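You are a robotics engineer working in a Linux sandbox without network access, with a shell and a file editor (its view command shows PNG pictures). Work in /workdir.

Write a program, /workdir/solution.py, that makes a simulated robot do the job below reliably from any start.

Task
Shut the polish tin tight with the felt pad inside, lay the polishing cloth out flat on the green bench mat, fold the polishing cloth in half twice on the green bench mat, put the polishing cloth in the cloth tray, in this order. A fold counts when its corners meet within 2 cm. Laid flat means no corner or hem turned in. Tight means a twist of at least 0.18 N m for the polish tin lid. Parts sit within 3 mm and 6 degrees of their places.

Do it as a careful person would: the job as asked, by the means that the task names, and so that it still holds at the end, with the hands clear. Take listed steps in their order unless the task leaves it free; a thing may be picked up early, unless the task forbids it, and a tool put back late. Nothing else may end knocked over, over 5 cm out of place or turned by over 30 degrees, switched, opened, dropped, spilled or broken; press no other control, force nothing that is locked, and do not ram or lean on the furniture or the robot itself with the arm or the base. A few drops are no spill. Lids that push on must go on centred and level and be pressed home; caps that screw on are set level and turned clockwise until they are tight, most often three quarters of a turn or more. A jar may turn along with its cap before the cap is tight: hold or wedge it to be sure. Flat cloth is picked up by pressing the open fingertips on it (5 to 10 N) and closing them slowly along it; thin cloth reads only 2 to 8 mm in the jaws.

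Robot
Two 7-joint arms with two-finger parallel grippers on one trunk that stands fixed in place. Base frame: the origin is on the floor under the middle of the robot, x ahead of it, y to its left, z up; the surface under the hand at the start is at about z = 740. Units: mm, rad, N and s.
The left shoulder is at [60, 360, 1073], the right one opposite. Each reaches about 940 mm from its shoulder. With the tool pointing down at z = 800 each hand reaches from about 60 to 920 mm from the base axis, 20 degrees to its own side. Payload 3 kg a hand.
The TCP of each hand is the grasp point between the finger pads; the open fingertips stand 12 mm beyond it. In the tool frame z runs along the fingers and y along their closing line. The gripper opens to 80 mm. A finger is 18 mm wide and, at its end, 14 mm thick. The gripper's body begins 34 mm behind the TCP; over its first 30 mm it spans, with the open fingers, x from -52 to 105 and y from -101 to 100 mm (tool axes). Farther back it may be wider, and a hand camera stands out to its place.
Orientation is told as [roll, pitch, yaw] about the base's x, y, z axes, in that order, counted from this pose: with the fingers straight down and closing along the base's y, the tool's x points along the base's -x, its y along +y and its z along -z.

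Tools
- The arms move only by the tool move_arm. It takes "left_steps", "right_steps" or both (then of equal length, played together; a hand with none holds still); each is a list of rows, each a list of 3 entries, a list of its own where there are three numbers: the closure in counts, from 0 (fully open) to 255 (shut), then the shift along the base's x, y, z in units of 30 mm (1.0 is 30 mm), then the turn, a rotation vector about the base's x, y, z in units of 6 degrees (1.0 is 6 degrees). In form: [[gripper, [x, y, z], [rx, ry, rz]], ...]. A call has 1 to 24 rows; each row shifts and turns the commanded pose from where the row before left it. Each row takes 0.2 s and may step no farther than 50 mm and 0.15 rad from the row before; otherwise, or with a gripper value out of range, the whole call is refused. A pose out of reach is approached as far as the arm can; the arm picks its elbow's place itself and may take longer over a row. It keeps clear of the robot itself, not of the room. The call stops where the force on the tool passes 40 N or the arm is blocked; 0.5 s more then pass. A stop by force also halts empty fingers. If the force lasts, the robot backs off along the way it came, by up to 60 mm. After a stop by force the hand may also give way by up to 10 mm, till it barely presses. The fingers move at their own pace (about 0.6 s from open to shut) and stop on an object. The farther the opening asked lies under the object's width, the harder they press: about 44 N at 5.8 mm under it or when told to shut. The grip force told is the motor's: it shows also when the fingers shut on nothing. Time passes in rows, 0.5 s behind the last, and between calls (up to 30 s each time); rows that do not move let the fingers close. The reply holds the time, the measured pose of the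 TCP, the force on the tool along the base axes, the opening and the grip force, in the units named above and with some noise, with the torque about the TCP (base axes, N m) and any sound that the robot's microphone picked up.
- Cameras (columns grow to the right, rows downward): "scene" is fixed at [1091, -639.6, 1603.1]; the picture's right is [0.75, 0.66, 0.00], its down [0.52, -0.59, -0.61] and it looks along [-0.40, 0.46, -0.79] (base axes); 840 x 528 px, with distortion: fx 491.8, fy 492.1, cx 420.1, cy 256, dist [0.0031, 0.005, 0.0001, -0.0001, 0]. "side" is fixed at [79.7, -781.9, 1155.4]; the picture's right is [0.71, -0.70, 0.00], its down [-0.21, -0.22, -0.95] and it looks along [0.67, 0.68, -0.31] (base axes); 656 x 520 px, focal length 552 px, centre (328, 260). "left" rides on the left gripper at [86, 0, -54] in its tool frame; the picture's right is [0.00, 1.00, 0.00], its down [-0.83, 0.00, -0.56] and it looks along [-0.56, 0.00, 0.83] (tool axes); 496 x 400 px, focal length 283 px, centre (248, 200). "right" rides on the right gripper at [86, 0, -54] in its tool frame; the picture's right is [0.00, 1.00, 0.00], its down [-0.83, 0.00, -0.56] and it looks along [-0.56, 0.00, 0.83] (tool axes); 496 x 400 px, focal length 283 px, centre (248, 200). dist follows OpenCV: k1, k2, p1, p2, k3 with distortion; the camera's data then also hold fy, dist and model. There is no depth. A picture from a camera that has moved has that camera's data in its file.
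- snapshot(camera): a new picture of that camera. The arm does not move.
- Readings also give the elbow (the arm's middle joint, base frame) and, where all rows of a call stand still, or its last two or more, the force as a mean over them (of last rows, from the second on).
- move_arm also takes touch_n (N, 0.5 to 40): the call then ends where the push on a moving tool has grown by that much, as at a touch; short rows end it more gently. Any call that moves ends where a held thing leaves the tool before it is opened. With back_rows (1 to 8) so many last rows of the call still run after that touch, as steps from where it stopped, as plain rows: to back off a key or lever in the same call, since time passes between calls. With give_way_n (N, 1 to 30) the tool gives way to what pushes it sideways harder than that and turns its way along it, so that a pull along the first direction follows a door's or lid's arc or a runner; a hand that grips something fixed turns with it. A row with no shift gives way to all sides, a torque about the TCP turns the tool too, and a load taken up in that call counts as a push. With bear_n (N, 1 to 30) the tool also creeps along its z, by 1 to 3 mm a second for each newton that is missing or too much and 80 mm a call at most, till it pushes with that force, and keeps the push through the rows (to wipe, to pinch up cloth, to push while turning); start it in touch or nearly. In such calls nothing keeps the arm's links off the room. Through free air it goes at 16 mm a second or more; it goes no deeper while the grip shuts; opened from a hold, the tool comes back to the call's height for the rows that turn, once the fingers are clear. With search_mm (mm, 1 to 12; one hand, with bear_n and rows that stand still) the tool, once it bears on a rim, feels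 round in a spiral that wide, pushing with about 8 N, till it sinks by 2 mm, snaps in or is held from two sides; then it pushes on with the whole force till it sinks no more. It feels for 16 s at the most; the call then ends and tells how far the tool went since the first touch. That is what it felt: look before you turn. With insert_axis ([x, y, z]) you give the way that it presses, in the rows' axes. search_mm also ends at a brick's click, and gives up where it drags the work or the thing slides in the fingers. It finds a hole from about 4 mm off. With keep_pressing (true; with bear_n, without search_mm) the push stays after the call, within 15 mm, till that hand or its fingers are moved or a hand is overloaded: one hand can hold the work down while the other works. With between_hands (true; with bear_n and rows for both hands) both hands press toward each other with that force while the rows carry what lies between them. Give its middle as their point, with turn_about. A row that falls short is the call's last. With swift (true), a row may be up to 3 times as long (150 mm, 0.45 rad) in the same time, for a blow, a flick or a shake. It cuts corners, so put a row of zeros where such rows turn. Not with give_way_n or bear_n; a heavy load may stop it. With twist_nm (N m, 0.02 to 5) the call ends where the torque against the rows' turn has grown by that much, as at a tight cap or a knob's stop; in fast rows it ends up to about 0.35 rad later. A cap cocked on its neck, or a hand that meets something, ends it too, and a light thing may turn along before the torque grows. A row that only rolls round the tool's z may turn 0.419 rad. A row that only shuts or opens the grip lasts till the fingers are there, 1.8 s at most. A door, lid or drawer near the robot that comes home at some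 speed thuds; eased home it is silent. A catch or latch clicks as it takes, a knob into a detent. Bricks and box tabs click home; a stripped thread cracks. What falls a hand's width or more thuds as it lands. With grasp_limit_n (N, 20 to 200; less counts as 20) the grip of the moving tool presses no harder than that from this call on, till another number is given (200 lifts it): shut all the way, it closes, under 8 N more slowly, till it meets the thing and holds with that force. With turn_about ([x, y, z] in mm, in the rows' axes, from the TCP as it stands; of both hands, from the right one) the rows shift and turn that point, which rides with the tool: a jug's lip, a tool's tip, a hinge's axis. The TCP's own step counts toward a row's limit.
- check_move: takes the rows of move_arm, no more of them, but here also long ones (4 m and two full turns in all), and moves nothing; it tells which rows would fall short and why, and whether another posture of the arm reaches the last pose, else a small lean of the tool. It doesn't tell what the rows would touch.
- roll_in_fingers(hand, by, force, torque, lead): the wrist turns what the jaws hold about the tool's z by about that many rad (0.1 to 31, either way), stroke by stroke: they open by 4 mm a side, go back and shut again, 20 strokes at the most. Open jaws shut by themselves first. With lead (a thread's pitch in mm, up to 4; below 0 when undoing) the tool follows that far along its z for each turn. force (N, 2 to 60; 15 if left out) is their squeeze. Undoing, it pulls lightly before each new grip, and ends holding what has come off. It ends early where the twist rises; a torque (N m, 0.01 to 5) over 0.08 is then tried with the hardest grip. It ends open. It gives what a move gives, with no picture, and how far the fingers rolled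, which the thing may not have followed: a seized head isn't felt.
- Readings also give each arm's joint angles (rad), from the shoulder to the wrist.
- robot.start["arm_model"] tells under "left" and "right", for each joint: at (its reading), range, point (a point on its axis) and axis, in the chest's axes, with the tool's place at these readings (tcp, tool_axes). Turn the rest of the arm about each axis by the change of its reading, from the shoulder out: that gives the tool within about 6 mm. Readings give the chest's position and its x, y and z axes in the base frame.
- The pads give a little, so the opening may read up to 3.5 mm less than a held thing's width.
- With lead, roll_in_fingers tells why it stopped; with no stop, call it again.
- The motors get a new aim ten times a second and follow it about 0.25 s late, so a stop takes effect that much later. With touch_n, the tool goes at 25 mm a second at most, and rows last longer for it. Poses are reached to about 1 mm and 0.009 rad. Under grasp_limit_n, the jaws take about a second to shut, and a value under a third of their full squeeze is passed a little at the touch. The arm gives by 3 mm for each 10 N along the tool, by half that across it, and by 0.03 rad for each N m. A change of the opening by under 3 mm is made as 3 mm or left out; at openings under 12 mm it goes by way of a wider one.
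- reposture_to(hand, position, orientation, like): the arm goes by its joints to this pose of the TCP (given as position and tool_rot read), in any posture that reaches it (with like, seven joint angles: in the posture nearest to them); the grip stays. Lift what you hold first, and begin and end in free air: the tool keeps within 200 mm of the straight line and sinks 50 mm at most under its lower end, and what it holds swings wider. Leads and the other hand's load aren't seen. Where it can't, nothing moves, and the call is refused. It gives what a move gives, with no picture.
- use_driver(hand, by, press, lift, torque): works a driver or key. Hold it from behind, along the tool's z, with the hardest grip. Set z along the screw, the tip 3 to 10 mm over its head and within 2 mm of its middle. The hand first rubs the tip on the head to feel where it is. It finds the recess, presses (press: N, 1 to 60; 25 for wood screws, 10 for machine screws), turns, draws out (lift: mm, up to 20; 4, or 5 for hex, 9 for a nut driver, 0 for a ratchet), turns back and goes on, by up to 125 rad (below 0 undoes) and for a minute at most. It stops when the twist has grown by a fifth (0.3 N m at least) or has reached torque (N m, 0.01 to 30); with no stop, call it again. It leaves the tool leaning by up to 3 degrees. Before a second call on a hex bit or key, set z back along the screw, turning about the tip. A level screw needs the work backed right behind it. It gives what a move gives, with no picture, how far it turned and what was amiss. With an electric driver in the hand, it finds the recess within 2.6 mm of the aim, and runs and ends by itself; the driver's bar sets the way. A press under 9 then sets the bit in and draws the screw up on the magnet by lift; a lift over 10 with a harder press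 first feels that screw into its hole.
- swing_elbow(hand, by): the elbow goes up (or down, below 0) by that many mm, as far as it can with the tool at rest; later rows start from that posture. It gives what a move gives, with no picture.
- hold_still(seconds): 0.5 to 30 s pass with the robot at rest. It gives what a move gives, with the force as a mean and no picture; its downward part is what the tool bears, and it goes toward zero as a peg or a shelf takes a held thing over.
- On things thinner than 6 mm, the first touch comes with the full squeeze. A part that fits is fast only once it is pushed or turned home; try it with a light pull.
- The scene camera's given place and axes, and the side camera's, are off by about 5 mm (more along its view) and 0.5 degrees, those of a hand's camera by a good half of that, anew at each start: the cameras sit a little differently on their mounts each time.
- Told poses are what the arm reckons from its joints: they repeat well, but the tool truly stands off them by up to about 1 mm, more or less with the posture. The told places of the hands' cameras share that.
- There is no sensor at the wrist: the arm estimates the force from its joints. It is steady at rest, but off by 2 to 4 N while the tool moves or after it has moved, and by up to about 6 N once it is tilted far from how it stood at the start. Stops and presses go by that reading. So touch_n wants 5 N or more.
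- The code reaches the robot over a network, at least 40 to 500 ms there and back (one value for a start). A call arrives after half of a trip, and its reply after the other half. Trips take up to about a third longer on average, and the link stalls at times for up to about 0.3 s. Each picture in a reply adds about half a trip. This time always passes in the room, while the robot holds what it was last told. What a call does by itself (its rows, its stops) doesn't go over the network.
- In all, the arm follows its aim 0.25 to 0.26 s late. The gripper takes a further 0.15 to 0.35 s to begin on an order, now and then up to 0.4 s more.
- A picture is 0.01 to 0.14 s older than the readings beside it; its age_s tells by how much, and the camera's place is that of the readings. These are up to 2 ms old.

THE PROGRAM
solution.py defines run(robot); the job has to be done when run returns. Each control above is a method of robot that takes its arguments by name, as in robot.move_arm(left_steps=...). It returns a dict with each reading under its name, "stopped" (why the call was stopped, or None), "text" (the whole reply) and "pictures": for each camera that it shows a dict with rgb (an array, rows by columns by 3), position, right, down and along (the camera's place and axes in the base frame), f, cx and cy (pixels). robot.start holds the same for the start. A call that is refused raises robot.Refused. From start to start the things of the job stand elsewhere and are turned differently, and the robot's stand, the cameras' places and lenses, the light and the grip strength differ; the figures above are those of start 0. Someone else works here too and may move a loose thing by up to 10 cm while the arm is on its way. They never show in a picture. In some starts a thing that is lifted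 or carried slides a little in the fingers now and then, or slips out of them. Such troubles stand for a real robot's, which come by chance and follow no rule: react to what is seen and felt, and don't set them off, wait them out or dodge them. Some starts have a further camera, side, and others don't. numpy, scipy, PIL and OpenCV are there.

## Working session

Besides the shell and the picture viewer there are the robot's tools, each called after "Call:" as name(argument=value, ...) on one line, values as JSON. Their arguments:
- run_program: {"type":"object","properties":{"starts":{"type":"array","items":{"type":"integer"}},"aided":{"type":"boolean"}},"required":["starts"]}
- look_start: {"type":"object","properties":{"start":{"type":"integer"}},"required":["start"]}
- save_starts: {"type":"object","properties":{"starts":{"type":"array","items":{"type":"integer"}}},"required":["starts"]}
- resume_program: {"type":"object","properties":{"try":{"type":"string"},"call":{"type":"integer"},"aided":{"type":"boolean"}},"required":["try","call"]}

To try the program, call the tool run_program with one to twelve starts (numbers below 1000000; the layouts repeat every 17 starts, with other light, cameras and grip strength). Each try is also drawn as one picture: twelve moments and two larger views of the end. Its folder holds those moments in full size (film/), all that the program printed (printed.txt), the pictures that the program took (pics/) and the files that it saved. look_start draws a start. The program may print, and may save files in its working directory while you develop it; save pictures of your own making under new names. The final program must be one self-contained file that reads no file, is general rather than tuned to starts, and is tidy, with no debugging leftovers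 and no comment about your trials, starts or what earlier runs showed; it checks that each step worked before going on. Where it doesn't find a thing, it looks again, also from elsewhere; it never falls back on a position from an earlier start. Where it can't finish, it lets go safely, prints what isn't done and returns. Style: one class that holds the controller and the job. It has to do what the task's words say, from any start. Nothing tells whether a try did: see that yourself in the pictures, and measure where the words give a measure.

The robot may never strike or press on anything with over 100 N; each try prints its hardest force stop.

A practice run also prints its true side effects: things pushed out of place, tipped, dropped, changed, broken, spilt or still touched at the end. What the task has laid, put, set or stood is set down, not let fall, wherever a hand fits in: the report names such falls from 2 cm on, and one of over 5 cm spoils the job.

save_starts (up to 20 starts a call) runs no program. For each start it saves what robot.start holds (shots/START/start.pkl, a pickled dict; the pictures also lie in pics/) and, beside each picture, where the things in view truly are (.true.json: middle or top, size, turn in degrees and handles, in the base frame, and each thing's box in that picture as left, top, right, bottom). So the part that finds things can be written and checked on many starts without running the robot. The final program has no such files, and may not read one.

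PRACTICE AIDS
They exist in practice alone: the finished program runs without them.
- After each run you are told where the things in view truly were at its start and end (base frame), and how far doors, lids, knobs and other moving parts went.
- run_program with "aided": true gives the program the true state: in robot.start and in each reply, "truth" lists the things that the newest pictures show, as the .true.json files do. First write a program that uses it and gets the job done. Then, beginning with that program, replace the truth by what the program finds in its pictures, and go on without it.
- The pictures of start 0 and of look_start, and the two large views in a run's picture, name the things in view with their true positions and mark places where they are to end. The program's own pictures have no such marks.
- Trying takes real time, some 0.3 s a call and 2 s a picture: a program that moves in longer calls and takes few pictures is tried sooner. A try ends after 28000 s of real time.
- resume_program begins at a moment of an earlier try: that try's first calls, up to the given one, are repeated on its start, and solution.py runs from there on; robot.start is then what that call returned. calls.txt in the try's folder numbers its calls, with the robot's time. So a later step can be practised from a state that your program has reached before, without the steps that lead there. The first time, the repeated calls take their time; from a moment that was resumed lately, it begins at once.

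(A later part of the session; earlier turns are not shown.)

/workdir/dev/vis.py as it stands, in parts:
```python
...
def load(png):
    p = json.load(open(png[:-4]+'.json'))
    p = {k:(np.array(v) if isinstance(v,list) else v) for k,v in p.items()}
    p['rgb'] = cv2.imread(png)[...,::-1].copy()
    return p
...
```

View /workdir/v/m.png

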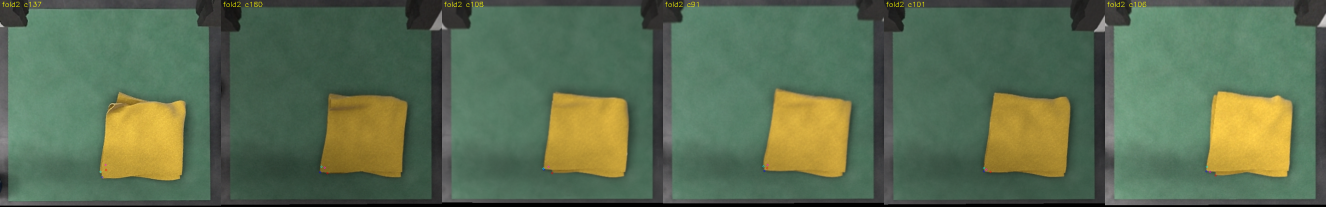

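```bash
cd /workdir; ls src dev; wc -l src/*; cat src/a_head.py src/b_motion.py src/c_camera.py
```

```text
dev:
all.sh
base.py
cal.py
col.py
disc.py
dm.py
ds.pkl
ds.py
ds2.py
ds3.py
e1.py
e10.py
e11.py
e12.py
e13.py
e14.py
e15.py
e16.py
e17.py
e18.py
e19.py
e2.py
e20.py
e21.py
e22.py
e23.py
e24.py
e25.py
e26.py
e27.py
e28.py
e29.py
e3.py
e30.py
e31.py
e32.py
e33.py
e34.py
e35.py
e36.py
e37.py
e38.py
e39.py
e4.py
e40.py
e41.py
e42.py
e43.py
e44.py
e45.py
e46.py
e47.py
e48.py
e49.py
e5.py
e50.py
e51.py
e52.py
e53.py
e54.py
e55.py
e56.py
e57.py
e58.py
e59.py
e6.py
e60.py
e61.py
e62.py
e63.py
e64.py
e65.py
e7.py
e8.py
e9.py
f2.sh
h.py
last.sh
lastn.sh
m2.sh
mix.py
mk.sh
mont.py
off.py
show.py
tops.sh
var.sh
vis.py

src:
a_head.py
b_motion.py
c_camera.py
e_spread.py
f_fold.py
g_fold2.py
   77 src/a_head.py
   64 src/b_motion.py
   89 src/c_camera.py
  132 src/e_spread.py
   87 src/f_fold.py
   87 src/g_fold2.py
  536 total
"""Shut the polish tin over its pad, then spread, fold twice and put away the polishing cloth.

Lengths are in mm and angles in degrees, in the base frame, unless a name says otherwise.
"""
import itertools

import cv2
import numpy as np
from scipy.ndimage import map_coordinates, minimum_filter1d
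from scipy.optimize import least_squares
from scipy.spatial.transform import Rotation

HANDS = ("left", "right")
SHOULDER = {"left": np.array([60.0, 360.0, 1073.0]), "right": np.array([60.0, -360.0, 1073.0])}
TOOL_DOWN = np.diag([-1.0, 1.0, -1.0])
CAMERA_PLACE = np.array([86.0, 0.0, -54.0])
CAMERA_AXES = np.array([[0.0, 1.0, 0.0], [-0.8264, 0.0, -0.563], [-0.563, 0.0, 0.8264]])
OPEN = 80.0
FINGERTIP = 12.0
FINGER_HALF_WIDTH = 9.0
DRAG_REACH = 866.0
STILL = [0.0, 0.0, 0.0]

TABLE_Z = 740.0
MAT_Z = 744.0
CLOTH_Z = 745.5
CLOTH_SIDE = 339.0
DIAGONALS = np.array([[-1.0, 1.0], [-1.0, -1.0], [1.0, -1.0], [1.0, 1.0]])
SHEAR = 2.0
TENSION = 1.0
SKEW = 18.0
LAY_PATH = ((220.0, 935.0), (210.0, 915.0), (160.0, 888.0), (105.0, 848.0), (60.0, 808.0), (30.0, 778.0), (18.0, 768.0))


class Unfinished(Exception):
    """A step of the job could not be done."""


def heading(angle):
    """The level unit vector at that angle from the base's x."""
    return np.array([np.cos(np.radians(angle)), np.sin(np.radians(angle))])


def bearing(vector):
    return np.degrees(np.arctan2(vector[1], vector[0]))


def unit(vector):
    return vector / max(np.linalg.norm(vector), 1e-9)


def at(xy, z):
    return np.array([xy[0], xy[1], z], float)


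def tool_axes(yaw=0.0, lean=0.0, toward=None):
    """Fingers down and turned by yaw, then leant toward a heading (by default away from the camera)."""
    way = heading(yaw if toward is None else toward)
    tilt = Rotation.from_rotvec(np.radians(lean) * np.array([way[1], -way[0], 0.0]))
    return (tilt * Rotation.from_euler("z", yaw, degrees=True)).as_matrix() @ TOOL_DOWN


def closure(opening):
    return float(np.clip(255.0 * (1.0 - opening / OPEN), 0.0, 255.0))


class PolishJob:
    """The controller and the job."""

    def __init__(self, robot):
        self.robot = robot
        self.reading = robot.start
        self.opening = {hand: min(self.width(hand), OPEN) for hand in HANDS}
        self.mount = {hand: np.zeros(6) for hand in HANDS}
        self.white = {hand: np.ones(3) for hand in HANDS}
        self.mat = None

    # ------------------------------------------------------------------ arms

    def position(self, hand):
        return np.array(self.reading[hand + "_position"], float)

    def axes(self, hand):
        return Rotation.from_euler("xyz", self.reading[hand + "_tool_rot"]).as_matrix() @ TOOL_DOWN

    def width(self, hand):
        return self.reading[hand + "_grip_width"]

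    def play(self, rows, **options):
        """Play rows of (opening, shift, rotation vector in rad) for each hand; tell whether all were played."""
        for first in range(0, len(next(iter(rows.values()))), 24):
            steps = {}
            for hand, own in rows.items():
                own = own[first:first + 24]
                self.opening[hand] = own[-1][0]
                steps[hand + "_steps"] = [
                    [closure(opening), (np.array(shift) / 30.0).tolist(), (np.degrees(turn) / 6.0).tolist()]
                    for opening, shift, turn in own]
            self.reading = self.robot.move_arm(**steps, **options)
            if self.reading["stopped"] or "out of reach" in self.reading["text"]:
                return False
        return True

    def move(self, paths, step=48.0, settle=0, **options):
        """Go straight through each hand's list of (position, axes, opening); None keeps a value."""
        now = {hand: (self.position(hand), self.axes(hand), self.opening[hand]) for hand in paths}
        rows = {hand: [] for hand in paths}
        for goals in zip(*paths.values()):
            legs = {}
            for hand, goal in zip(paths, goals):
                goal = tuple(old if new is None else new for old, new in zip(now[hand], goal))
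                turn = Rotation.from_matrix(goal[1] @ now[hand][1].T).as_rotvec()
                legs[hand] = (goal[2], goal[0] - now[hand][0], turn)
                now[hand] = goal
            count = max(int(max(np.linalg.norm(shift) / step, np.linalg.norm(turn) / 0.14)) + 1
                        for _, shift, turn in legs.values())
            for hand, (opening, shift, turn) in legs.items():
                rows[hand] += [(opening, shift / count, turn / count)] * count
        for hand in rows:
            rows[hand] += [(now[hand][2], STILL, STILL)] * settle
        return self.play(rows, **options)

    def rise(self, hands, height, **options):
        return self.move({hand: [(self.position(hand) + [0, 0, height], None, None)] for hand in hands}, **options)

    @staticmethod
    def within_reach(hand, position, axes):
        """Whether the wrist, 207 mm behind the TCP and 88 mm off its axis, lies within the arm's length."""
        wrist = position - 207.0 * axes[:, 2] - SHOULDER[hand]
        along = wrist @ axes[:, 2]
        return np.hypot(along, np.linalg.norm(wrist - along * axes[:, 2]) - 88.0) <= 702.0

    def lean_to_reach(self, hand, position, yaw=None, most=45):
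        """The least lean away from the shoulder that reaches a place, and the tool's axes with it."""
        outward = bearing(position - SHOULDER[hand])
        for lean in range(most + 1):
            axes = tool_axes(outward if yaw is None else yaw, lean, outward)
            if self.within_reach(hand, position, axes):
                break
        return lean, axes

    # --------------------------------------------------------------- cameras

    def calibrate(self, hand, picture):
        """Find a hand camera's mount error and colour cast from the fingers' dark pads and grey metal."""
        share = np.linspace(0.15, 0.85, 12)[:, None]
        half = self.width(hand) / 2
        edges = []
        for side in (-1, 1):
            outer, inner = side * (half + 8.6), side * (half + 7.3)
            for start, end in (([9, outer, 11.5], [9, outer, -7]), ([9, inner, -7], [-9, inner, -7])):
                edges.append(np.array(start) * (1 - share) + np.array(end) * share)
        points = np.vstack(edges) - CAMERA_PLACE
        sides = np.sign(points[:, 1])
        centre = np.array([picture["cx"], picture["cy"]]) - 0.5

        def pixels(shift, turn=STILL):
            seen = (points - shift) @ Rotation.from_rotvec(turn).as_matrix() @ CAMERA_AXES.T
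            return centre + picture["f"] * seen[..., :2] / seen[..., 2:]

        def slope(image, spots):
            return map_coordinates(cv2.Sobel(image, cv2.CV_32F, 1, 0), [spots[..., 1], spots[..., 0]], order=1)

        grey = cv2.GaussianBlur(picture["rgb"].astype(np.float32).mean(2), (0, 0), 0.8)
        shifts = np.array(list(itertools.product(np.arange(-12.0, 12.1, 0.8), repeat=3)))
        contrast = slope(cv2.GaussianBlur(np.log(grey + 10), (0, 0), 1.5), pixels(shifts[:, None])) * sides
        shift = shifts[np.sqrt(contrast.clip(0)).mean(1).argmax()]
        found = pixels(shift)
        across = np.arange(-4.0, 4.1, 0.25)
        profile = slope(grey, found[:, None] + np.outer(across, [1, 0])) * sides[:, None]
        weight = (profile - 0.5 * profile.max(1, keepdims=True)).clip(1e-9)
        found[:, 0] += weight @ across / weight.sum(1)

        def misfit(error):
            model = pixels(error[:3], error[3:]).reshape(4, -1, 2)
            normals = np.array([unit(edge[-1] - edge[0])[::-1] * [1, -1] for edge in model])
            distances = ((found.reshape(model.shape) - model) * normals[:, None]).sum(2)
            return np.r_[distances.ravel(), error[:3] / 3.0, error[3:] / 0.005]

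        fit = least_squares(misfit, np.r_[shift, STILL], loss="soft_l1", x_scale=[1, 1, 1, 0.01, 0.01, 0.01])
        if np.median(np.abs(fit.fun[:-6])) > 0.5:
            return False
        columns, rows = np.round(found + np.outer(sides, [6, 0])).astype(int).T
        metal = picture["rgb"][rows, columns].mean(0)
        self.mount[hand], self.white[hand] = fit.x, metal / metal.mean()
        return True

    def look(self, hand):
        """A new picture of a hand's camera, with the camera's place and axes corrected."""
        picture = self.robot.snapshot(camera=hand)["pictures"][hand]
        tool = np.array([picture["right"], picture["down"], picture["along"]]).T @ CAMERA_AXES
        error = self.mount[hand]
        return {"rgb": (picture["rgb"] / self.white[hand]).astype(np.float32),
                "place": np.array(picture["position"]) + tool @ error[:3],
                "axes": CAMERA_AXES @ Rotation.from_rotvec(error[3:]).as_matrix().T @ tool.T,
                "centre": np.array([picture["cx"], picture["cy"]]) - 0.5,
                "focal": picture["f"]}

    @staticmethod
    def colours(view, spots, z):
        """The colours seen at a 2-d array of level spots at a height; NaN where the picture doesn't reach."""
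        seen = (np.dstack([spots, np.full(spots.shape[:2], z)]) - view["place"]) @ view["axes"].T
        pixels = (view["centre"] + view["focal"] * seen[..., :2] / seen[..., 2:].clip(1.0)).astype(np.float32)
        return cv2.remap(view["rgb"], pixels[..., 0], pixels[..., 1], cv2.INTER_LINEAR,
                         borderValue=(np.nan,) * 3)

    def plan_view(self, view, low, high, z):
        """The picture as seen from above at 1 mm a pixel: columns are x and rows are y, from the low corner on."""
        spots = np.dstack(np.meshgrid(np.arange(low[0], high[0]), np.arange(low[1], high[1])))
        return self.colours(view, spots, z)

    @staticmethod
    def painted(rgb, colour):
        red, green, blue = np.moveaxis(np.nan_to_num(rgb), -1, 0)
        if colour == "yellow":
            return (red > 1.02 * green) & (blue < 0.85 * green)
        if colour == "green":
            return (green > 1.15 * red + 2) & (green > 1.05 * blue)
        return (blue > 1.6 * red + 8) & (blue > 1.15 * green)

    @staticmethod
    def outline(mask, low):
        """The outline of the largest patch of a plan view's mask, or None."""
        mask = cv2.medianBlur(mask.astype(np.uint8), 3)
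        contours = cv2.findContours(mask, cv2.RETR_EXTERNAL, cv2.CHAIN_APPROX_NONE)[0]
        largest = max(contours, key=cv2.contourArea, default=None)
        if largest is None or cv2.contourArea(largest) < 2500:
            return None
        return (largest[:, 0] + low).astype(np.float32)
```

```bash
cd /workdir; cat src/e_spread.py src/f_fold.py src/g_fold2.py
```

```text
    # ------------------------------------------------------- laying the cloth flat

    def parked(self, hand):
        return at((640.0, 0.85 * SHOULDER[hand][1]), 940.0), tool_axes(), None

    def view_from_above(self, spot):
        """Look down on a spot of the bench with the right hand's camera, the left hand out of the way."""
        self.move({"left": [self.parked("left")],
                   "right": [(at(spot - [75, 0], 1040.0), tool_axes(0, -10), OPEN)]})
        return self.look("right")

    def patch(self, views, colour, z):
        """The outline of what has that colour in all the views."""
        low, high = np.array([480.0, -620.0]), np.array([1060.0, 330.0])
        masks = [self.painted(self.plan_view(view, low, high, z), colour) for view in views]
        return self.outline(np.all(masks, axis=0), low)

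    @staticmethod
    def stroke(hand, outline, spot, shift, depth):
        """A drag by a shift, begun as near to a spot as the depth inside the outline and the hand's reach allow."""
        low = outline.min(0) - 2
        mask = np.zeros((np.ptp(outline, axis=0) + 5).astype(int)[::-1], np.uint8)
        cv2.fillPoly(mask, [np.round(outline - low).astype(np.int32)], 1)
        depths = cv2.distanceTransform(mask, cv2.DIST_L2, cv2.DIST_MASK_PRECISE)
        starts = np.argwhere(depths >= min(depth, depths.max()))[:, ::-1] + low
        stretch = np.linalg.norm([starts - SHOULDER[hand][:2], starts + shift - SHOULDER[hand][:2]], axis=2).max(0)
        start = starts[(np.linalg.norm(starts - spot, axis=1) + 10.0 * (stretch - DRAG_REACH).clip(0)).argmin()]
        return start, start + shift

    def drag(self, strokes, force=7.0):
        """Press shut fingertips on the cloth and slide it; strokes maps a hand to (from, to)."""
        paths = {hand: [self.parked(hand)] * 3 for hand in HANDS}
        for hand, (start, end) in strokes.items():
            far = max(start, end, key=lambda spot: np.linalg.norm(spot - SHOULDER[hand][:2]))
            lean, axes = self.lean_to_reach(hand, at(far, 765.0), most=26)
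            sine, cosine = np.sin(np.radians(lean)), np.cos(np.radians(lean))
            edge = FINGERTIP * sine - FINGER_HALF_WIDTH * cosine * (lean > 3)
            spot = start - edge * unit(far - SHOULDER[hand][:2])
            height = CLOTH_Z + 8.0 + FINGERTIP * cosine + FINGER_HALF_WIDTH * sine
            slant = unit(end - start) * 30.0 * (np.linalg.norm(end - start) > 60.0)
            paths[hand] = [(at(spot + slant, 820.0), axes, 0.0), (at(spot + slant, height + 25.0), axes, 0.0),
                           (at(spot, height), axes, 0.0)]
        if not self.move(paths):
            self.rise(strokes, 40.0)
            return
        count = min(int(max(np.linalg.norm(end - start) for start, end in strokes.values()) / 8.0) + 1, 18)
        self.play({hand: [(0.0, STILL, STILL)] * 6 + [(0.0, at((end - start) / count, 0), STILL)] * count
                   for hand, (start, end) in strokes.items()}, bear_n=force, insert_axis=[0, 0, -1])
        self.rise(strokes, 40.0)

    @staticmethod
    def corner(outline, place):
        """The sharp tip of an outline that is nearest to a place and on that side of the cloth, or None."""
        winding, angles = np.sign(cv2.contourArea(outline, True)), []
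        for span in (16, 9):
            back, ahead = np.roll(outline, span, axis=0) - outline, np.roll(outline, -span, axis=0) - outline
            angles.append(np.degrees(np.arctan2(winding * (ahead[:, 0] * back[:, 1] - ahead[:, 1] * back[:, 0]),
                                                (ahead * back).sum(1))) % 360.0)
        angles = np.mean(angles, axis=0)
        spokes = outline - outline.mean(0)
        facing = spokes @ unit(place - outline.mean(0)) > 0.75 * np.linalg.norm(spokes, axis=1)
        tips = np.flatnonzero(facing & (angles < 128.0) & (angles <= minimum_filter1d(angles, 19, mode="wrap")))
        if not len(tips):
            return None
        best = tips[np.linalg.norm(outline[tips] - place, axis=1).argmin()]
        return (outline[best] - unit(back[best] + ahead[best])).astype(float)

    @staticmethod
    def hem_dent(outline, first, second, outward):
        """The point where the hem between two corner places stays farthest short of them, and by how much."""
        share = (outline - first) @ (second - first) / np.sum((second - first) ** 2)
        short = (first - outline) @ outward
        hem = np.flatnonzero((np.abs(share - 0.5) < 0.38) & (short < CLOTH_SIDE / 3))
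        if not len(hem):
            return (first + second) / 2, 0.0
        hem = hem[short[hem] > short[hem].max() - 1.5]
        deepest = hem[np.abs(share[hem] - np.median(share[hem])).argmin()]
        return outline[deepest].astype(float), short[deepest]

    def spreading_strokes(self, outline, places, slack):
        """The drags that bring the cloth nearer to lying flat with its corners at the places; none if it does."""
        cover = cv2.contourArea(outline) / CLOTH_SIDE ** 2
        if cover < 0.45:
            strokes = {}
            for hand, side, edge in (("left", 1, self.mat[1]), ("right", -1, self.mat[0])):
                tip = outline[(side * outline[:, 1]).argmax()]
                strokes[hand] = self.stroke(hand, outline, tip, np.array([0.0, edge[1] - side * 11.0 - tip[1]]), 10.0)
            return strokes
        faults, tucked = [], []
        for place, diagonal in zip(places, DIAGONALS):
            outermost = outline[(outline @ diagonal).argmax()]
            corner = self.corner(outline, place)
            if cover > 0.78 and (corner is None or np.linalg.norm(outermost - corner) > 70.0):
                tucked.append((place, unit(diagonal), (place - outermost) @ unit(diagonal)))
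                continue
            corner = outermost if corner is None else corner
            faults.append((np.linalg.norm(place - corner), corner, place - corner))
        if tucked and all(size < 25.0 for size, _, _ in faults):
            place, outward, flap = tucked[0]
            start = place - outward * (2.0 * flap + 35.0)
            return {"left" if outward[1] > 0 else "right": (start, start - outward * (2.0 * flap + 25.0))}
        if max(size for size, _, _ in faults) < 25.0:
            for index in (0, 1, 3):
                outward = (DIAGONALS[index] + DIAGONALS[(index + 1) % 4]) / 2
                spot, short = self.hem_dent(outline, places[index], places[(index + 1) % 4], outward)
                faults.append((short, spot, outward * short))
        strokes = {}
        for size, spot, miss in sorted(faults, key=lambda fault: -fault[0]):
            hand = "left" if spot[1] + miss[1] > places[:, 1].mean() else "right"
            clear = hand not in strokes and all(np.linalg.norm(spot - start) > 300.0 for start, _ in strokes.values())
            if clear and size > (4.5 if strokes else slack):
                strokes[hand] = self.stroke(hand, outline, spot, miss + 3.0 * unit(miss), 6.0 if size > 60.0 else 14.0)
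        return strokes

    def lay_flat(self):
        middle = self.mat.mean(0)
        half = CLOTH_SIDE / 2
        centre = np.array([self.mat[0, 0] + half + 18.0,
                           np.clip(0.0, self.mat[0, 1] + half + 35.0, self.mat[1, 1] - half - 35.0)])
        places = centre + DIAGONALS * half - np.outer(DIAGONALS[:, 0], [0.0, SHEAR])
        for attempt in range(30):
            views = [self.view_from_above(middle)]
            outline = self.patch(views, "yellow", CLOTH_Z)
            if 0.45 < cv2.contourArea(outline) / CLOTH_SIDE ** 2 < 0.75:
                self.move({"right": [(at(middle - [0, 150], 980.0), tool_axes(60), OPEN)]}, settle=1)
                views.append(self.look("right"))
                outline = self.patch(views, "yellow", CLOTH_Z)
            strokes = self.spreading_strokes(outline, places, np.interp(attempt, [13, 25], [7.0, 14.0]))
            if not strokes:
                return np.array([self.corner(outline, place) for place in places])
            self.drag(strokes)
        raise Unfinished("the cloth does not lie flat")
    # --------------------------------------------------------------- folding

    def pair(self, middle, z, angle, half, lean=0.0, trail=0.0):
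        """Poses of both hands at the ends of a line, fingers closing across it and cameras outside.

        The left wrist leans outward and the right one aside, which keeps the arms apart on a short line.
        """
        left, right = at(middle + half * heading(angle), z), at(middle - half * heading(angle), z)
        axes = tool_axes(angle - 180.0, lean) if lean else self.lean_to_reach("left", left, angle - 180.0)[1]
        return {"left": (left, axes, None),
                "right": (right, tool_axes(angle, trail, angle - 90.0), None)}

    def carry(self, pairs, **options):
        return self.move({hand: [poses[hand] for poses in pairs] for hand in HANDS}, **options)

    def ends_seen(self, hand, ends):
        """The cloth's outline in a hand's camera, and its tips nearest to where two corners are expected."""
        outline = self.patch([self.look(hand)], "yellow", CLOTH_Z)
        tips = [self.corner(outline, end) for end in ends]
        return outline, np.array([end if tip is None or np.linalg.norm(tip - end) > 15.0 else tip
                                  for end, tip in zip(ends, tips)])

    @staticmethod
    def edge_on(outline, spot, way):
        """Where a line through a spot crosses the outline, nearest to that spot."""
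        aside = np.abs((outline - spot) @ [-way[1], way[0]])
        along = (outline - spot) @ way
        return spot + way * np.median(along[(aside < 30.0) & (np.abs(along) < 40.0)])

    def press_down(self, forces, unloaded):
        """Lower the hands step by step till each bears its force, counted from the reading in free air."""
        for _ in range(8):
            lack = {hand: force + unloaded[hand + "_force"][2] - self.reading[hand + "_force"][2]
                    for hand, force in forces.items()}
            print("  lack", np.array(list(lack.values())), np.array([self.position(hand)[2] for hand in forces]))
            if all(abs(force) < 2.0 for force in lack.values()):
                return
            self.play({hand: [(self.opening[hand], [0, 0, -np.clip(0.5 * force, -3.0, 5.0)], STILL)]
                       + [(self.opening[hand], STILL, STILL)] * 3 for hand, force in lack.items()})

    def pinch(self, grips, opening):
        """Press the open fingertips on the cloth and close them along it; grips maps a hand to (spot, axes, force)."""
        for _ in range(4):
            self.move({hand: [(at(spot, 790.0), axes, opening)] for hand, (spot, axes, _) in grips.items()}, settle=3)
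            unloaded = self.reading
            self.move({hand: [(at(spot, 761.0), axes, opening)] for hand, (spot, axes, _) in grips.items()},
                      step=10.0, settle=3)
            self.press_down({hand: force for hand, (_, _, force) in grips.items()}, unloaded)
            self.play({hand: [(0.0, STILL, STILL)] for hand in grips}, grasp_limit_n=200)
            self.play({hand: [(0.0, [0, 0, 0.25 * force], STILL)] * 2 + [(0.0, STILL, STILL)] * 4
                       for hand, (_, _, force) in grips.items()})
            print("  pinched", [self.width(hand) for hand in grips])
            grips = {hand: grip for hand, grip in grips.items() if not 1.2 < self.width(hand) < 12.0}
            if not grips:
                return True
            opening += 6.0
        return False

    def lay_over(self, crease, angle, way, half, slide, *leans):
        """Draw the hanging cloth over the mat, so that its layers trail out taut, and let go at the crease."""
        poses = [self.pair(crease - way * back + heading(angle) * slide * min((back - 18.0) / 87.0, 1.0), z, angle, half,
                           *leans) for back, z in LAY_PATH]
        if not (self.carry(poses[:1], step=25.0, settle=3) and self.carry(poses[1:], step=18.0)):
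            return False
        self.move({hand: [(None, None, 22.0)] for hand in HANDS}, settle=1)
        self.rise(HANDS, 60.0)
        return True

    def fold_across(self, corners):
        hems = {"left": corners[[0, 3]], "right": corners[[1, 2]]}
        middle, line = corners.mean(0), hems["left"].mean(0) - hems["right"].mean(0)
        hover = self.pair(middle, 905.0, bearing(line), CLOTH_SIDE / 2 - 10.0)
        self.move({hand: [(*hover[hand][:2], OPEN)] for hand in HANDS}, settle=2)
        spots = {}
        for hand, inward in (("left", -unit(line)), ("right", unit(line))):
            outline, ends = self.ends_seen(hand, hems[hand])
            spots[hand] = self.edge_on(outline, ends.mean(0), inward) + 16.0 * inward + [OFF[hand], 0.0]
        middle, line = (spots["left"] + spots["right"]) / 2, spots["left"] - spots["right"]
        angle, half = bearing(line), np.linalg.norm(line) / 2
        self.pinch({"left": (spots["left"], tool_axes(angle - 180.0), 8.0),
                    "right": (spots["right"], tool_axes(angle), 8.0)}, W1)
        self.carry([self.pair(middle, z, angle, half + TENSION) for z in (850.0, 945.0)], step=25.0)
        way = heading(-SKEW)
        crease = np.array([self.mat[0, 0] + 162.0, self.mat[:, 1].mean()]) + way * CLOTH_SIDE / 4
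        self.lay_over(crease, 90.0 - SKEW, way, half + TENSION, SLIDE1)
        return crease


    def peer_at(self, targets):
        """Close, slanting pictures of the cloth; targets maps a hand to (spot, heading to look along)."""
        paths = {hand: [self.parked(hand)] for hand in HANDS}
        for hand, (spot, way) in targets.items():
            axes = tool_axes(bearing(way), 12.0)
            camera = at(spot, CLOTH_Z) - 150.0 * axes @ CAMERA_AXES[2]
            paths[hand] = [(camera - axes @ CAMERA_PLACE, axes, OPEN)]
        self.move(paths, settle=2)
        return {hand: self.look(hand) for hand in targets}

    def layer_edges(self, view, spot, inward, length):
        """How far inward of a spot the cloth begins, and how much farther an upper layer's dark edge lies (or 0)."""
        depths, sides = np.arange(-25.0, 50.0, 0.25), np.arange(-length / 2, length / 2 + 0.1, 1.0)
        spots = spot + depths[None, :, None] * inward + sides[:, None, None] * np.array([-inward[1], inward[0]])
        rgb = np.nan_to_num(self.colours(view, spots, CLOTH_Z))
        begins = (np.cumsum(self.painted(rgb, "yellow"), axis=1) > 4).argmax(1) - 4
        shade = np.log(cv2.GaussianBlur(rgb[..., 0], (0, 0), sigmaX=1.2, sigmaY=1.0) + 5.0)
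        valley = np.minimum(np.roll(shade, 6, axis=1), np.roll(shade, -6, axis=1)) - shade
        gaps, slopes = np.meshgrid(np.arange(2.0, 25.0, 0.25), np.arange(-0.16, 0.161, 0.01))
        hem = np.polyval(np.polyfit(sides, depths[begins], 1), sides)
        lines = hem + gaps[..., None] + slopes[..., None] * sides
        darkness = map_coordinates(valley, np.broadcast_arrays(np.arange(len(sides)), (lines - depths[0]) * 4), order=1)
        darkness = darkness.clip(-0.1, 0.1).mean(2)
        self.dark = darkness.max()
        return hem.mean(), gaps.flat[darkness.argmax()] * (darkness.max() > 0.02)

    def folded_corners(self, way):
        """The outline of the folded cloth and its corners: near left, near right, far right, far left."""
        outline = self.patch([self.view_from_above(self.mat.mean(0))], "yellow", CLOTH_Z)
        diagonals = DIAGONALS @ [way, [-way[1], way[0]]]
        return outline, outline[(outline @ diagonals.T).argmax(0)].astype(float)

    def match_corners(self):
        """Slide the upper layer of the once folded cloth till its corners lie on the lower ones."""
        for attempt in range(5):
            outline, tips = self.folded_corners(heading(-SKEW))
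            side = unit(tips[3] - tips[2])
            way = np.array([side[1], -side[0]])
            ends = {"left": (tips[0], tips[3], -side), "right": (tips[1], tips[2], side)}
            views = self.peer_at({hand: (tip, way + inward) for hand, (tip, _, inward) in ends.items()})
            aside, short = np.zeros(2), {}
            for hand, (tip, end, inward) in ends.items():
                aside += inward * self.layer_edges(views[hand], tip + 28.0 * way, inward, 26.0)[1]
                short[hand] = self.layer_edges(views[hand], tip + 28.0 * inward, way, 26.0)[1] or min(
                    CLOTH_SIDE - 2.0 * (end - tip) @ way, 0.0)
            print("  match", "aside", aside @ side, "short", short)
            if np.linalg.norm(aside) < 4.0 + attempt and all(-14.0 < gap < 7.0 + attempt for gap in short.values()):
                return outline, tips
            strokes = {}
            for hand, (tip, end, inward) in ends.items():
                shift = -aside - 5.0 * unit(aside) - way * (short[hand] + 3.0) * (not -14.0 < short[hand] < 4.0)
                start = (end - 70.0 * way if shift @ way > 0 else tip + (max(short[hand], 0.0) + 22.0) * way)
                start = start + inward * (22.0 + max(aside @ inward, 0.0))
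                strokes[hand] = (start, start + shift)
            self.drag(strokes)
        raise Unfinished("the corners of the first fold do not meet")

    def fold_along(self, outline, tips):
        hem, back = tips[:2].mean(0), tips[2:].mean(0)
        way = unit(back - hem)
        side = np.array([-way[1], way[0]])
        stations = [np.mean([self.edge_on(outline, spot + sign * CLOTH_SIDE / 2 * side, side) for sign in (-1, 1)], 0)
                    for spot in (hem + 40.0 * way, back - 40.0 * way)]
        print("  MID edge-tips", (stations[0] - hem) @ side, (stations[1] - back) @ side)
        hem = hem + side * ((stations[0] - hem) @ side + LEAD[0])
        back = back + side * ((stations[1] - back) @ side + LEAD[1])
        back = self.edge_on(outline, back, way) - INSET * way
        way = unit(back - hem)
        for _ in range(3):
            view = self.peer_at({"left": (hem, way)})["left"]
            edges = np.array([self.layer_edges(view, hem + aside * side, way, 30.0) for aside in (-26.0, 26.0)])
            lower, upper = edges[:, 0].max(), edges.sum(1).min()
            print("  edges", edges.ravel())
            if upper - lower > 10.5:
                break
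            start = hem + way * (upper + 16.0)
            self.drag({"left": (start, start + way * (15.0 - upper + lower))})
        hem = hem + way * (max(lower + 3.5, upper - 8.5) + 3.8)
        middle, half, angle = (hem + back) / 2, np.linalg.norm(back - hem) / 2, bearing(way) + 180.0
        hover = self.pair(middle, 830.0, angle, half, 24.0)
        self.move({hand: [hover[hand]] for hand in HANDS})
        self.pinch({"left": (hem, hover["left"][1], 9.0), "right": (back, tool_axes(angle), FORCE)}, WR)
        self.carry([self.pair(middle, z, angle, half + TENSION, 24.0, trail) for z, trail in ((810.0, 0.0), (945.0, 15.0))], step=20.0)
        spine = self.mat[0] + [130.0, 60.0]
        self.lay_over(spine, 172.0, heading(262.0), half + TENSION, SLIDE, 24.0, 18.0)
        return spine
```

```bash
cd /workdir; cat dev/var.sh dev/e61.py dev/e65.py dev/h.py dev/f2.sh dev/last.sh dev/lastn.sh dev/disc.py
```

```text
#!/bin/bash
# var.sh exp start 'A=1;B=2'
cd /workdir/dev; ./m2.sh $1 $2; echo "$3" >> /workdir/solution.py; echo "print('VAR $3')" >> /workdir/solution.py
def run(robot):
    j = begin(robot, Dev)
    o=j.patch([j.view_from_above(np.array([765,-50.]))],'green',MAT_Z); j.mat=np.array([o.min(0),o.max(0)],float)
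    c=j.lay_flat(); F=j.fold_across(c)
    j.fold_along(*j.match_corners()); survey(j,'fold2'); gaps2(cloth(j))
class D2(Dev):
    def pinch(s, grips, *a):
        ok = super().pinch(grips, *a); return ok
def run(robot):
    j = begin(robot, D2); j.mat=np.array([[552,-267],[979,168.]])
    j.fold_along(*PolishJob.folded_corners(j,heading(-SKEW))); survey(j,'fold2'); gaps2(cloth(j))


import pickle, time
np.set_printoptions(precision=1, suppress=True, linewidth=200)
class Spy:
    def __init__(s, robot):
        s._r = robot; s.start = robot.start; s.Refused = robot.Refused; s.n = 0; s.truth = {}; s.take(robot.start); s.t = 0; s.loud = False
    def take(s, rep):
        T = rep.get('truth')
        if T:
            T = T['things'] if isinstance(T, dict) else T
            for x in T: s.truth[x['name']] = x
    def __getattr__(s, name):
        f = getattr(s._r, name)
        def call(**kw):
            rep = f(**kw); s.n += 1; s.take(rep); s.t = rep.get('time', s.t)
            extra = [l for l in rep['text'].split('\n') if not l.startswith(('left_','right_','time','chest','left joints','right joints','stopped in'))]
            if name == 'move_arm' and (rep['stopped'] or 'out of reach' in rep['text'] or s.loud):
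                print(f"  [{s.n}] stop={str(rep['stopped'])[:60]}", *[(h[0], rep[h+'_position'], rep[h+'_force'], rep[h+'_grip_width']) for h in HANDS if h+'_steps' in kw], ' | '.join(extra)[:200].replace('out of reach, approached as far as the arm can','OOR'))
            return rep
        return call
def cloth(j, tag=''):
    c = j.robot.truth.get('polishing cloth')
    if not c: return
    P = np.array(c['own_corners'])
    print(f"  [{j.robot.n} t={j.robot.t}] {tag} TRUE", ' '.join(f"({p[0]:.0f},{p[1]:.0f},{p[2]-744:.0f})" for p in P), 'open', c['lies_open'], 'top', c['top_z'])
    return P
def keep(name, obj): pickle.dump(obj, open(name + '.pkl', 'wb'))
def begin(robot, cls=None):
    j = (cls or PolishJob)(Spy(robot))
    if robot.start.get('time', 0) < 0.5 and 'pictures' in robot.start and all(h in robot.start['pictures'] for h in HANDS):
        for h in HANDS: j.calibrate(h, robot.start['pictures'][h])
    else:
        for h in HANDS:
            if j.reading[h + '_finger_force'] > 5: j.opening[h] = 0.0
        for h, (m, w) in CAL.items(): j.mount[h], j.white[h] = np.array(m), np.array(w)
    return j
_log = open('log.txt', 'w'); say = print
def print(*a, **k): say(*a, file=_log, flush=True)
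def top(j, v, z=CLOTH_Z, low=(540,-290), high=(990,190)):
    im = np.nan_to_num(j.plan_view(v, np.array(low,float), np.array(high,float), z)).clip(0,255).astype(np.uint8)[...,::-1].copy()
    return im, np.array(low)
def px(p, low): return tuple(np.round(np.array(p[:2])-low).astype(int).tolist())
def dump(j, im, name):
    im = im.transpose(1,0,2)[::-1,::-1].copy(); cv2.putText(im, f'{name} c{j.robot.n}', (4,14), 0, 0.5, (0,255,255), 1)
    cv2.imwrite(f'd{j.robot.n:03d}_{name}.png', im)
class Dev(PolishJob):
    def look(s, h):
        s.v = super().look(h); return s.v
    def view_from_above(s, spot):
        s.va = super().view_from_above(spot); return s.va
    def spreading_strokes(s, o, places, slack):
        st = super().spreading_strokes(o, places, slack); P = cloth(s, 'spread'); c = np.array([q if (q := s.corner(o, p)) is not None else [0,0] for p in places])
        print('     cover %.3f' % (cv2.contourArea(o)/CLOTH_SIDE**2), 'seen-true', (c-P[:,:2]).ravel() if P is not None else c.ravel(), {h[0]: np.r_[a,b-a] for h,(a,b) in st.items()})
        im, low = top(s, s.va)
        for p in c: cv2.circle(im, px(p,low), 3, (255,0,0), 1)
        for p in places: cv2.circle(im, px(p,low), 2, (255,255,255), -1)
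        for a,b in st.values(): cv2.arrowedLine(im, px(a,low), px(b,low), (0,0,255), 2)
        dump(s, im, 'spread'); return st
    def pinch(s, grips, *a):
        ok = super().pinch(grips, *a); print('  pinch', ok, [(h, s.width(h)) for h in grips]); return ok
    def lay_over(s, crease, angle, *a):
        P = np.array(s.robot.snapshot(camera='left') and s.robot.truth['polishing cloth']['own_corners']) if s.robot.truth else np.zeros((4,3))
        L = s.position('left'); d = unit((s.position('right') - L)[:2]); n = np.array([-d[1], d[0]])
        print(f'  [{s.robot.n}] HANG', ' '.join(f"{k}({(p[:2]-L[:2])@d:.0f},{(p[:2]-L[:2])@n:.0f},z{p[2]-744:.0f})" for k,p in zip('ABCD',P)))
        assert super().lay_over(crease, angle, *a)
    def folded_corners(s, way):
        o, t = super().folded_corners(way); P = cloth(s, 'folded'); print('     tips', t.ravel())
        if P is not None and np.linalg.norm(P[0]-P[1]) > 150: gaps(P, way)
        im, low = top(s, s.va); dump(s, im, 'folded'); return o, t
    def ends_seen(s, hand, ends):
        o, e = super().ends_seen(hand, ends); print('  ends', hand, ends.ravel(), e.ravel()); return o, e
def gaps(P, d):
    n = np.array([-d[1], d[0]]); f = lambda a, b: np.array([(P[a,:2]-P[b,:2])@d, (P[a,:2]-P[b,:2])@n])
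    print('     T-B', f(0,3), f(1,2))
def survey(j, name, d=None):
    v = j.view_from_above(np.array([765,-50.])); P = cloth(j, name); im, low = top(j, v)
    if P is not None:
        for p, c in zip(P, ((255,0,0),(0,0,255),(255,0,255),(255,255,0))): cv2.circle(im, px(p,low), 2, c, 1)
        if d is not None: gaps(P, d)
    dump(j, im, name); return v
def shot(j, cam, name):
    p = j.robot.snapshot(camera=cam)['pictures'][cam]; im = p['rgb'][...,::-1]
    if cam == 'side': im = im[200:470,130:490]
    if cam == 'scene': im = im[110:420,300:660]
    cv2.imwrite(f'd{j.robot.n:03d}_{name}.png', cv2.resize(im, None, fx=480/im.shape[1], fy=480/im.shape[1], interpolation=cv2.INTER_AREA))
def gaps2(P):
    d = heading(-8); n = heading(82); c = P[:,:2].mean(0)
    print('     FOLD2', ' '.join(f"{k}({(p[:2]-c)@d:.0f},{(p[:2]-c)@n:.0f},z{p[2]-744:.0f})" for k,p in zip('ABCD',P)), 'max %.1f' % max(np.linalg.norm(a-b) for a in P for b in P))
#!/bin/bash
# f2.sh [run]: one line a start
n=${1:-$(ls /workdir/runs | tail -1 | cut -c1-3)}
for r in /workdir/runs/${n}_*; do L=$r/log.txt; echo "$(basename $r | cut -c10-) n$(grep -c 'spread TRUE' $L) st$(grep -c 'stop=' $L) m$(grep -c ' match ' $L)$(grep T-B $L | head -1 | tr -s " ")$(grep T-B $L | tail -1 | tr -s ' ') MID$(grep MID $L | awk '{printf "%.1f,%.1f",$3,$4}') p$(grep -c pinched $L) w$(grep "pinched" $L | tail -2 | tr -d "\n" | sed 's/[^0-9. ]//g' | tr -s ' ') $(grep FOLD2 $L | cut -c12- | sed 's/,z[-0-9]*//g' | tr '\n' '|')"; grep -A14 Traceback $r/printed.txt | tail -2; done
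#!/bin/bash
# last.sh [cols scale]: log and montage of the newest run
r=$(ls /workdir/runs | tail -1); cat /workdir/runs/$r/log.txt | cut -c1-${W:-220}; grep -A12 Traceback /workdir/runs/$r/printed.txt
cd /workdir/dev; [ -n "$1" ] && python dm.py $1 $2 "$r/d*.png"; true
#!/bin/bash
# lastn.sh N cols scale : logs and montage of the N newest runs
R=$(ls /workdir/runs | tail -$1); G=""
for r in $R; do echo "== $r"; grep -v "${X:-]  TRUE\|fold2 TRUE}" /workdir/runs/$r/log.txt | sed 's/array//g; s/np.float64//g' | cut -c1-${W:-170}; grep -A14 Traceback /workdir/runs/$r/printed.txt | tail -4; G="$G $r/d*${P:-}.png"; done
cd /workdir/dev; set -f; [ -n "$2" ] && python dm.py $2 $3 $G; true
from cal import *
import sys
def cam(p,e):
    A=np.array([p['right'],p['down'],p['along']]); R=A.T@AX
    return dict(rgb=p['rgb'],o=np.array(p['position'])+R@e[:3],A=AX@Rot.from_rotvec(e[3:]).as_matrix().T@R.T)
def sample(c,P,im):
    d=(P-c['o'])@c['A'].T; u=(np.array([247.5,199.5])+283.1*d[...,:2]/d[...,2:]).astype(np.float32)
    return cv2.remap(im,u[...,0],u[...,1],cv2.INTER_LINEAR,borderMode=cv2.BORDER_REPLICATE)
def polar(c,ctr,z,rr,im,n=72):
    a=np.linspace(0,2*np.pi,n,endpoint=False); D=np.stack([np.cos(a),np.sin(a)],1)
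    P=ctr+D[:,None]*rr[None,:,None]
    return sample(c,np.dstack([P,np.full(P.shape[:2],z)]),im),D
def refine(c,ctr,z,r):
    G=cv2.GaussianBlur(c['rgb'].astype(np.float32).mean(2),(0,0),0.7)
    for span in (3,1.6):
        rr=r+np.arange(-span,span+.01,0.1); v,D=polar(c,ctr,z,rr,G); g=-np.gradient(v,axis=1)
        w=np.clip(g-0.6*g.max(1,keepdims=True),0,None)+1e-9; Q=ctr+D*((w*rr).sum(1)/w.sum(1))[:,None]
        s=least_squares(lambda x:np.linalg.norm(Q-x[:2],axis=1)-x[2],[*ctr,r],loss='cauchy',f_scale=0.3); ctr,r=s.x[:2],s.x[2]
    return ctr,r,np.median(abs(s.fun))
if __name__=='__main__':
  for g in ([8.8,7.5,-7,9],[8.4,7.1,-7,9],[9.3,8,-7.2,9]):
    E={}; off=[]
    for s in range(12):
        st=pickle.load(open(f'../runs/053_start{s}/start.pkl','rb'))
        e,u,sc=edges(st['pictures']['left']['rgb'],80,g); e=fit(u,80,g,e).x
        for h in ('left','right'): off.append(np.array(st['pictures'][h]['position'])-st[h+'_position'])
        for t,n,z,r in (('pad','felt pad',752,21),('lid','polish tin lid',752,28.5),('tin','polish tin',780,26)):
            for view in (t,'survey'):
                d=pickle.load(open(f'../runs/053_start{s}/{view}.pkl','rb')); T=d['truth']; T=T['things'] if isinstance(T,dict) else T
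                tr=np.array([x for x in T if x['name']==n][0]['centre'][:2])
                c=cam(d['pic'],e); ctr,rad,res=refine(c,tr,z,r); ctr,rad,res=refine(c,ctr,z,r)
                E.setdefault((t,view),[]).append([*(ctr-tr),rad,res])
    for k,v in E.items(): v=np.array(v); print(k,v.mean(0).round(2),v.std(0).round(2))
    print(np.mean(off,0),np.std(off,0))
```

```bash
cd /workdir/dev; grep -l "survey" e*.py | head -3; cat e42.py 2>/dev/null | head -5; grep -l "'over'" e*.py; python - <<'E'
import pickle,cv2,numpy as np
rows=[]
for s in (0,5,9):
    ims=[pickle.load(open(f'../runs/053_start{s}/{v}.pkl','rb'))['pic']['rgb'] for v in ('survey','pad','lid','tin','over')]
    rows.append(np.hstack(ims))
im=np.vstack(rows)[...,::-1]
cv2.imwrite('../v/m.png',cv2.resize(im,None,fx=0.7,fy=0.7,interpolation=cv2.INTER_AREA))
E
```

```text
e44.py
e48.py
e49.py
def run(robot):
    b = B(robot); b.quiet=True
    b.go(left=([700,250,900],ori(),None),right=([690,-200,900],ori(),None))
    drags(b,{'right':([707,-136],[715,-245]),'left':([814,72],[820,165])},zhi=840,force=7)
    overview(b)
e44.py
```

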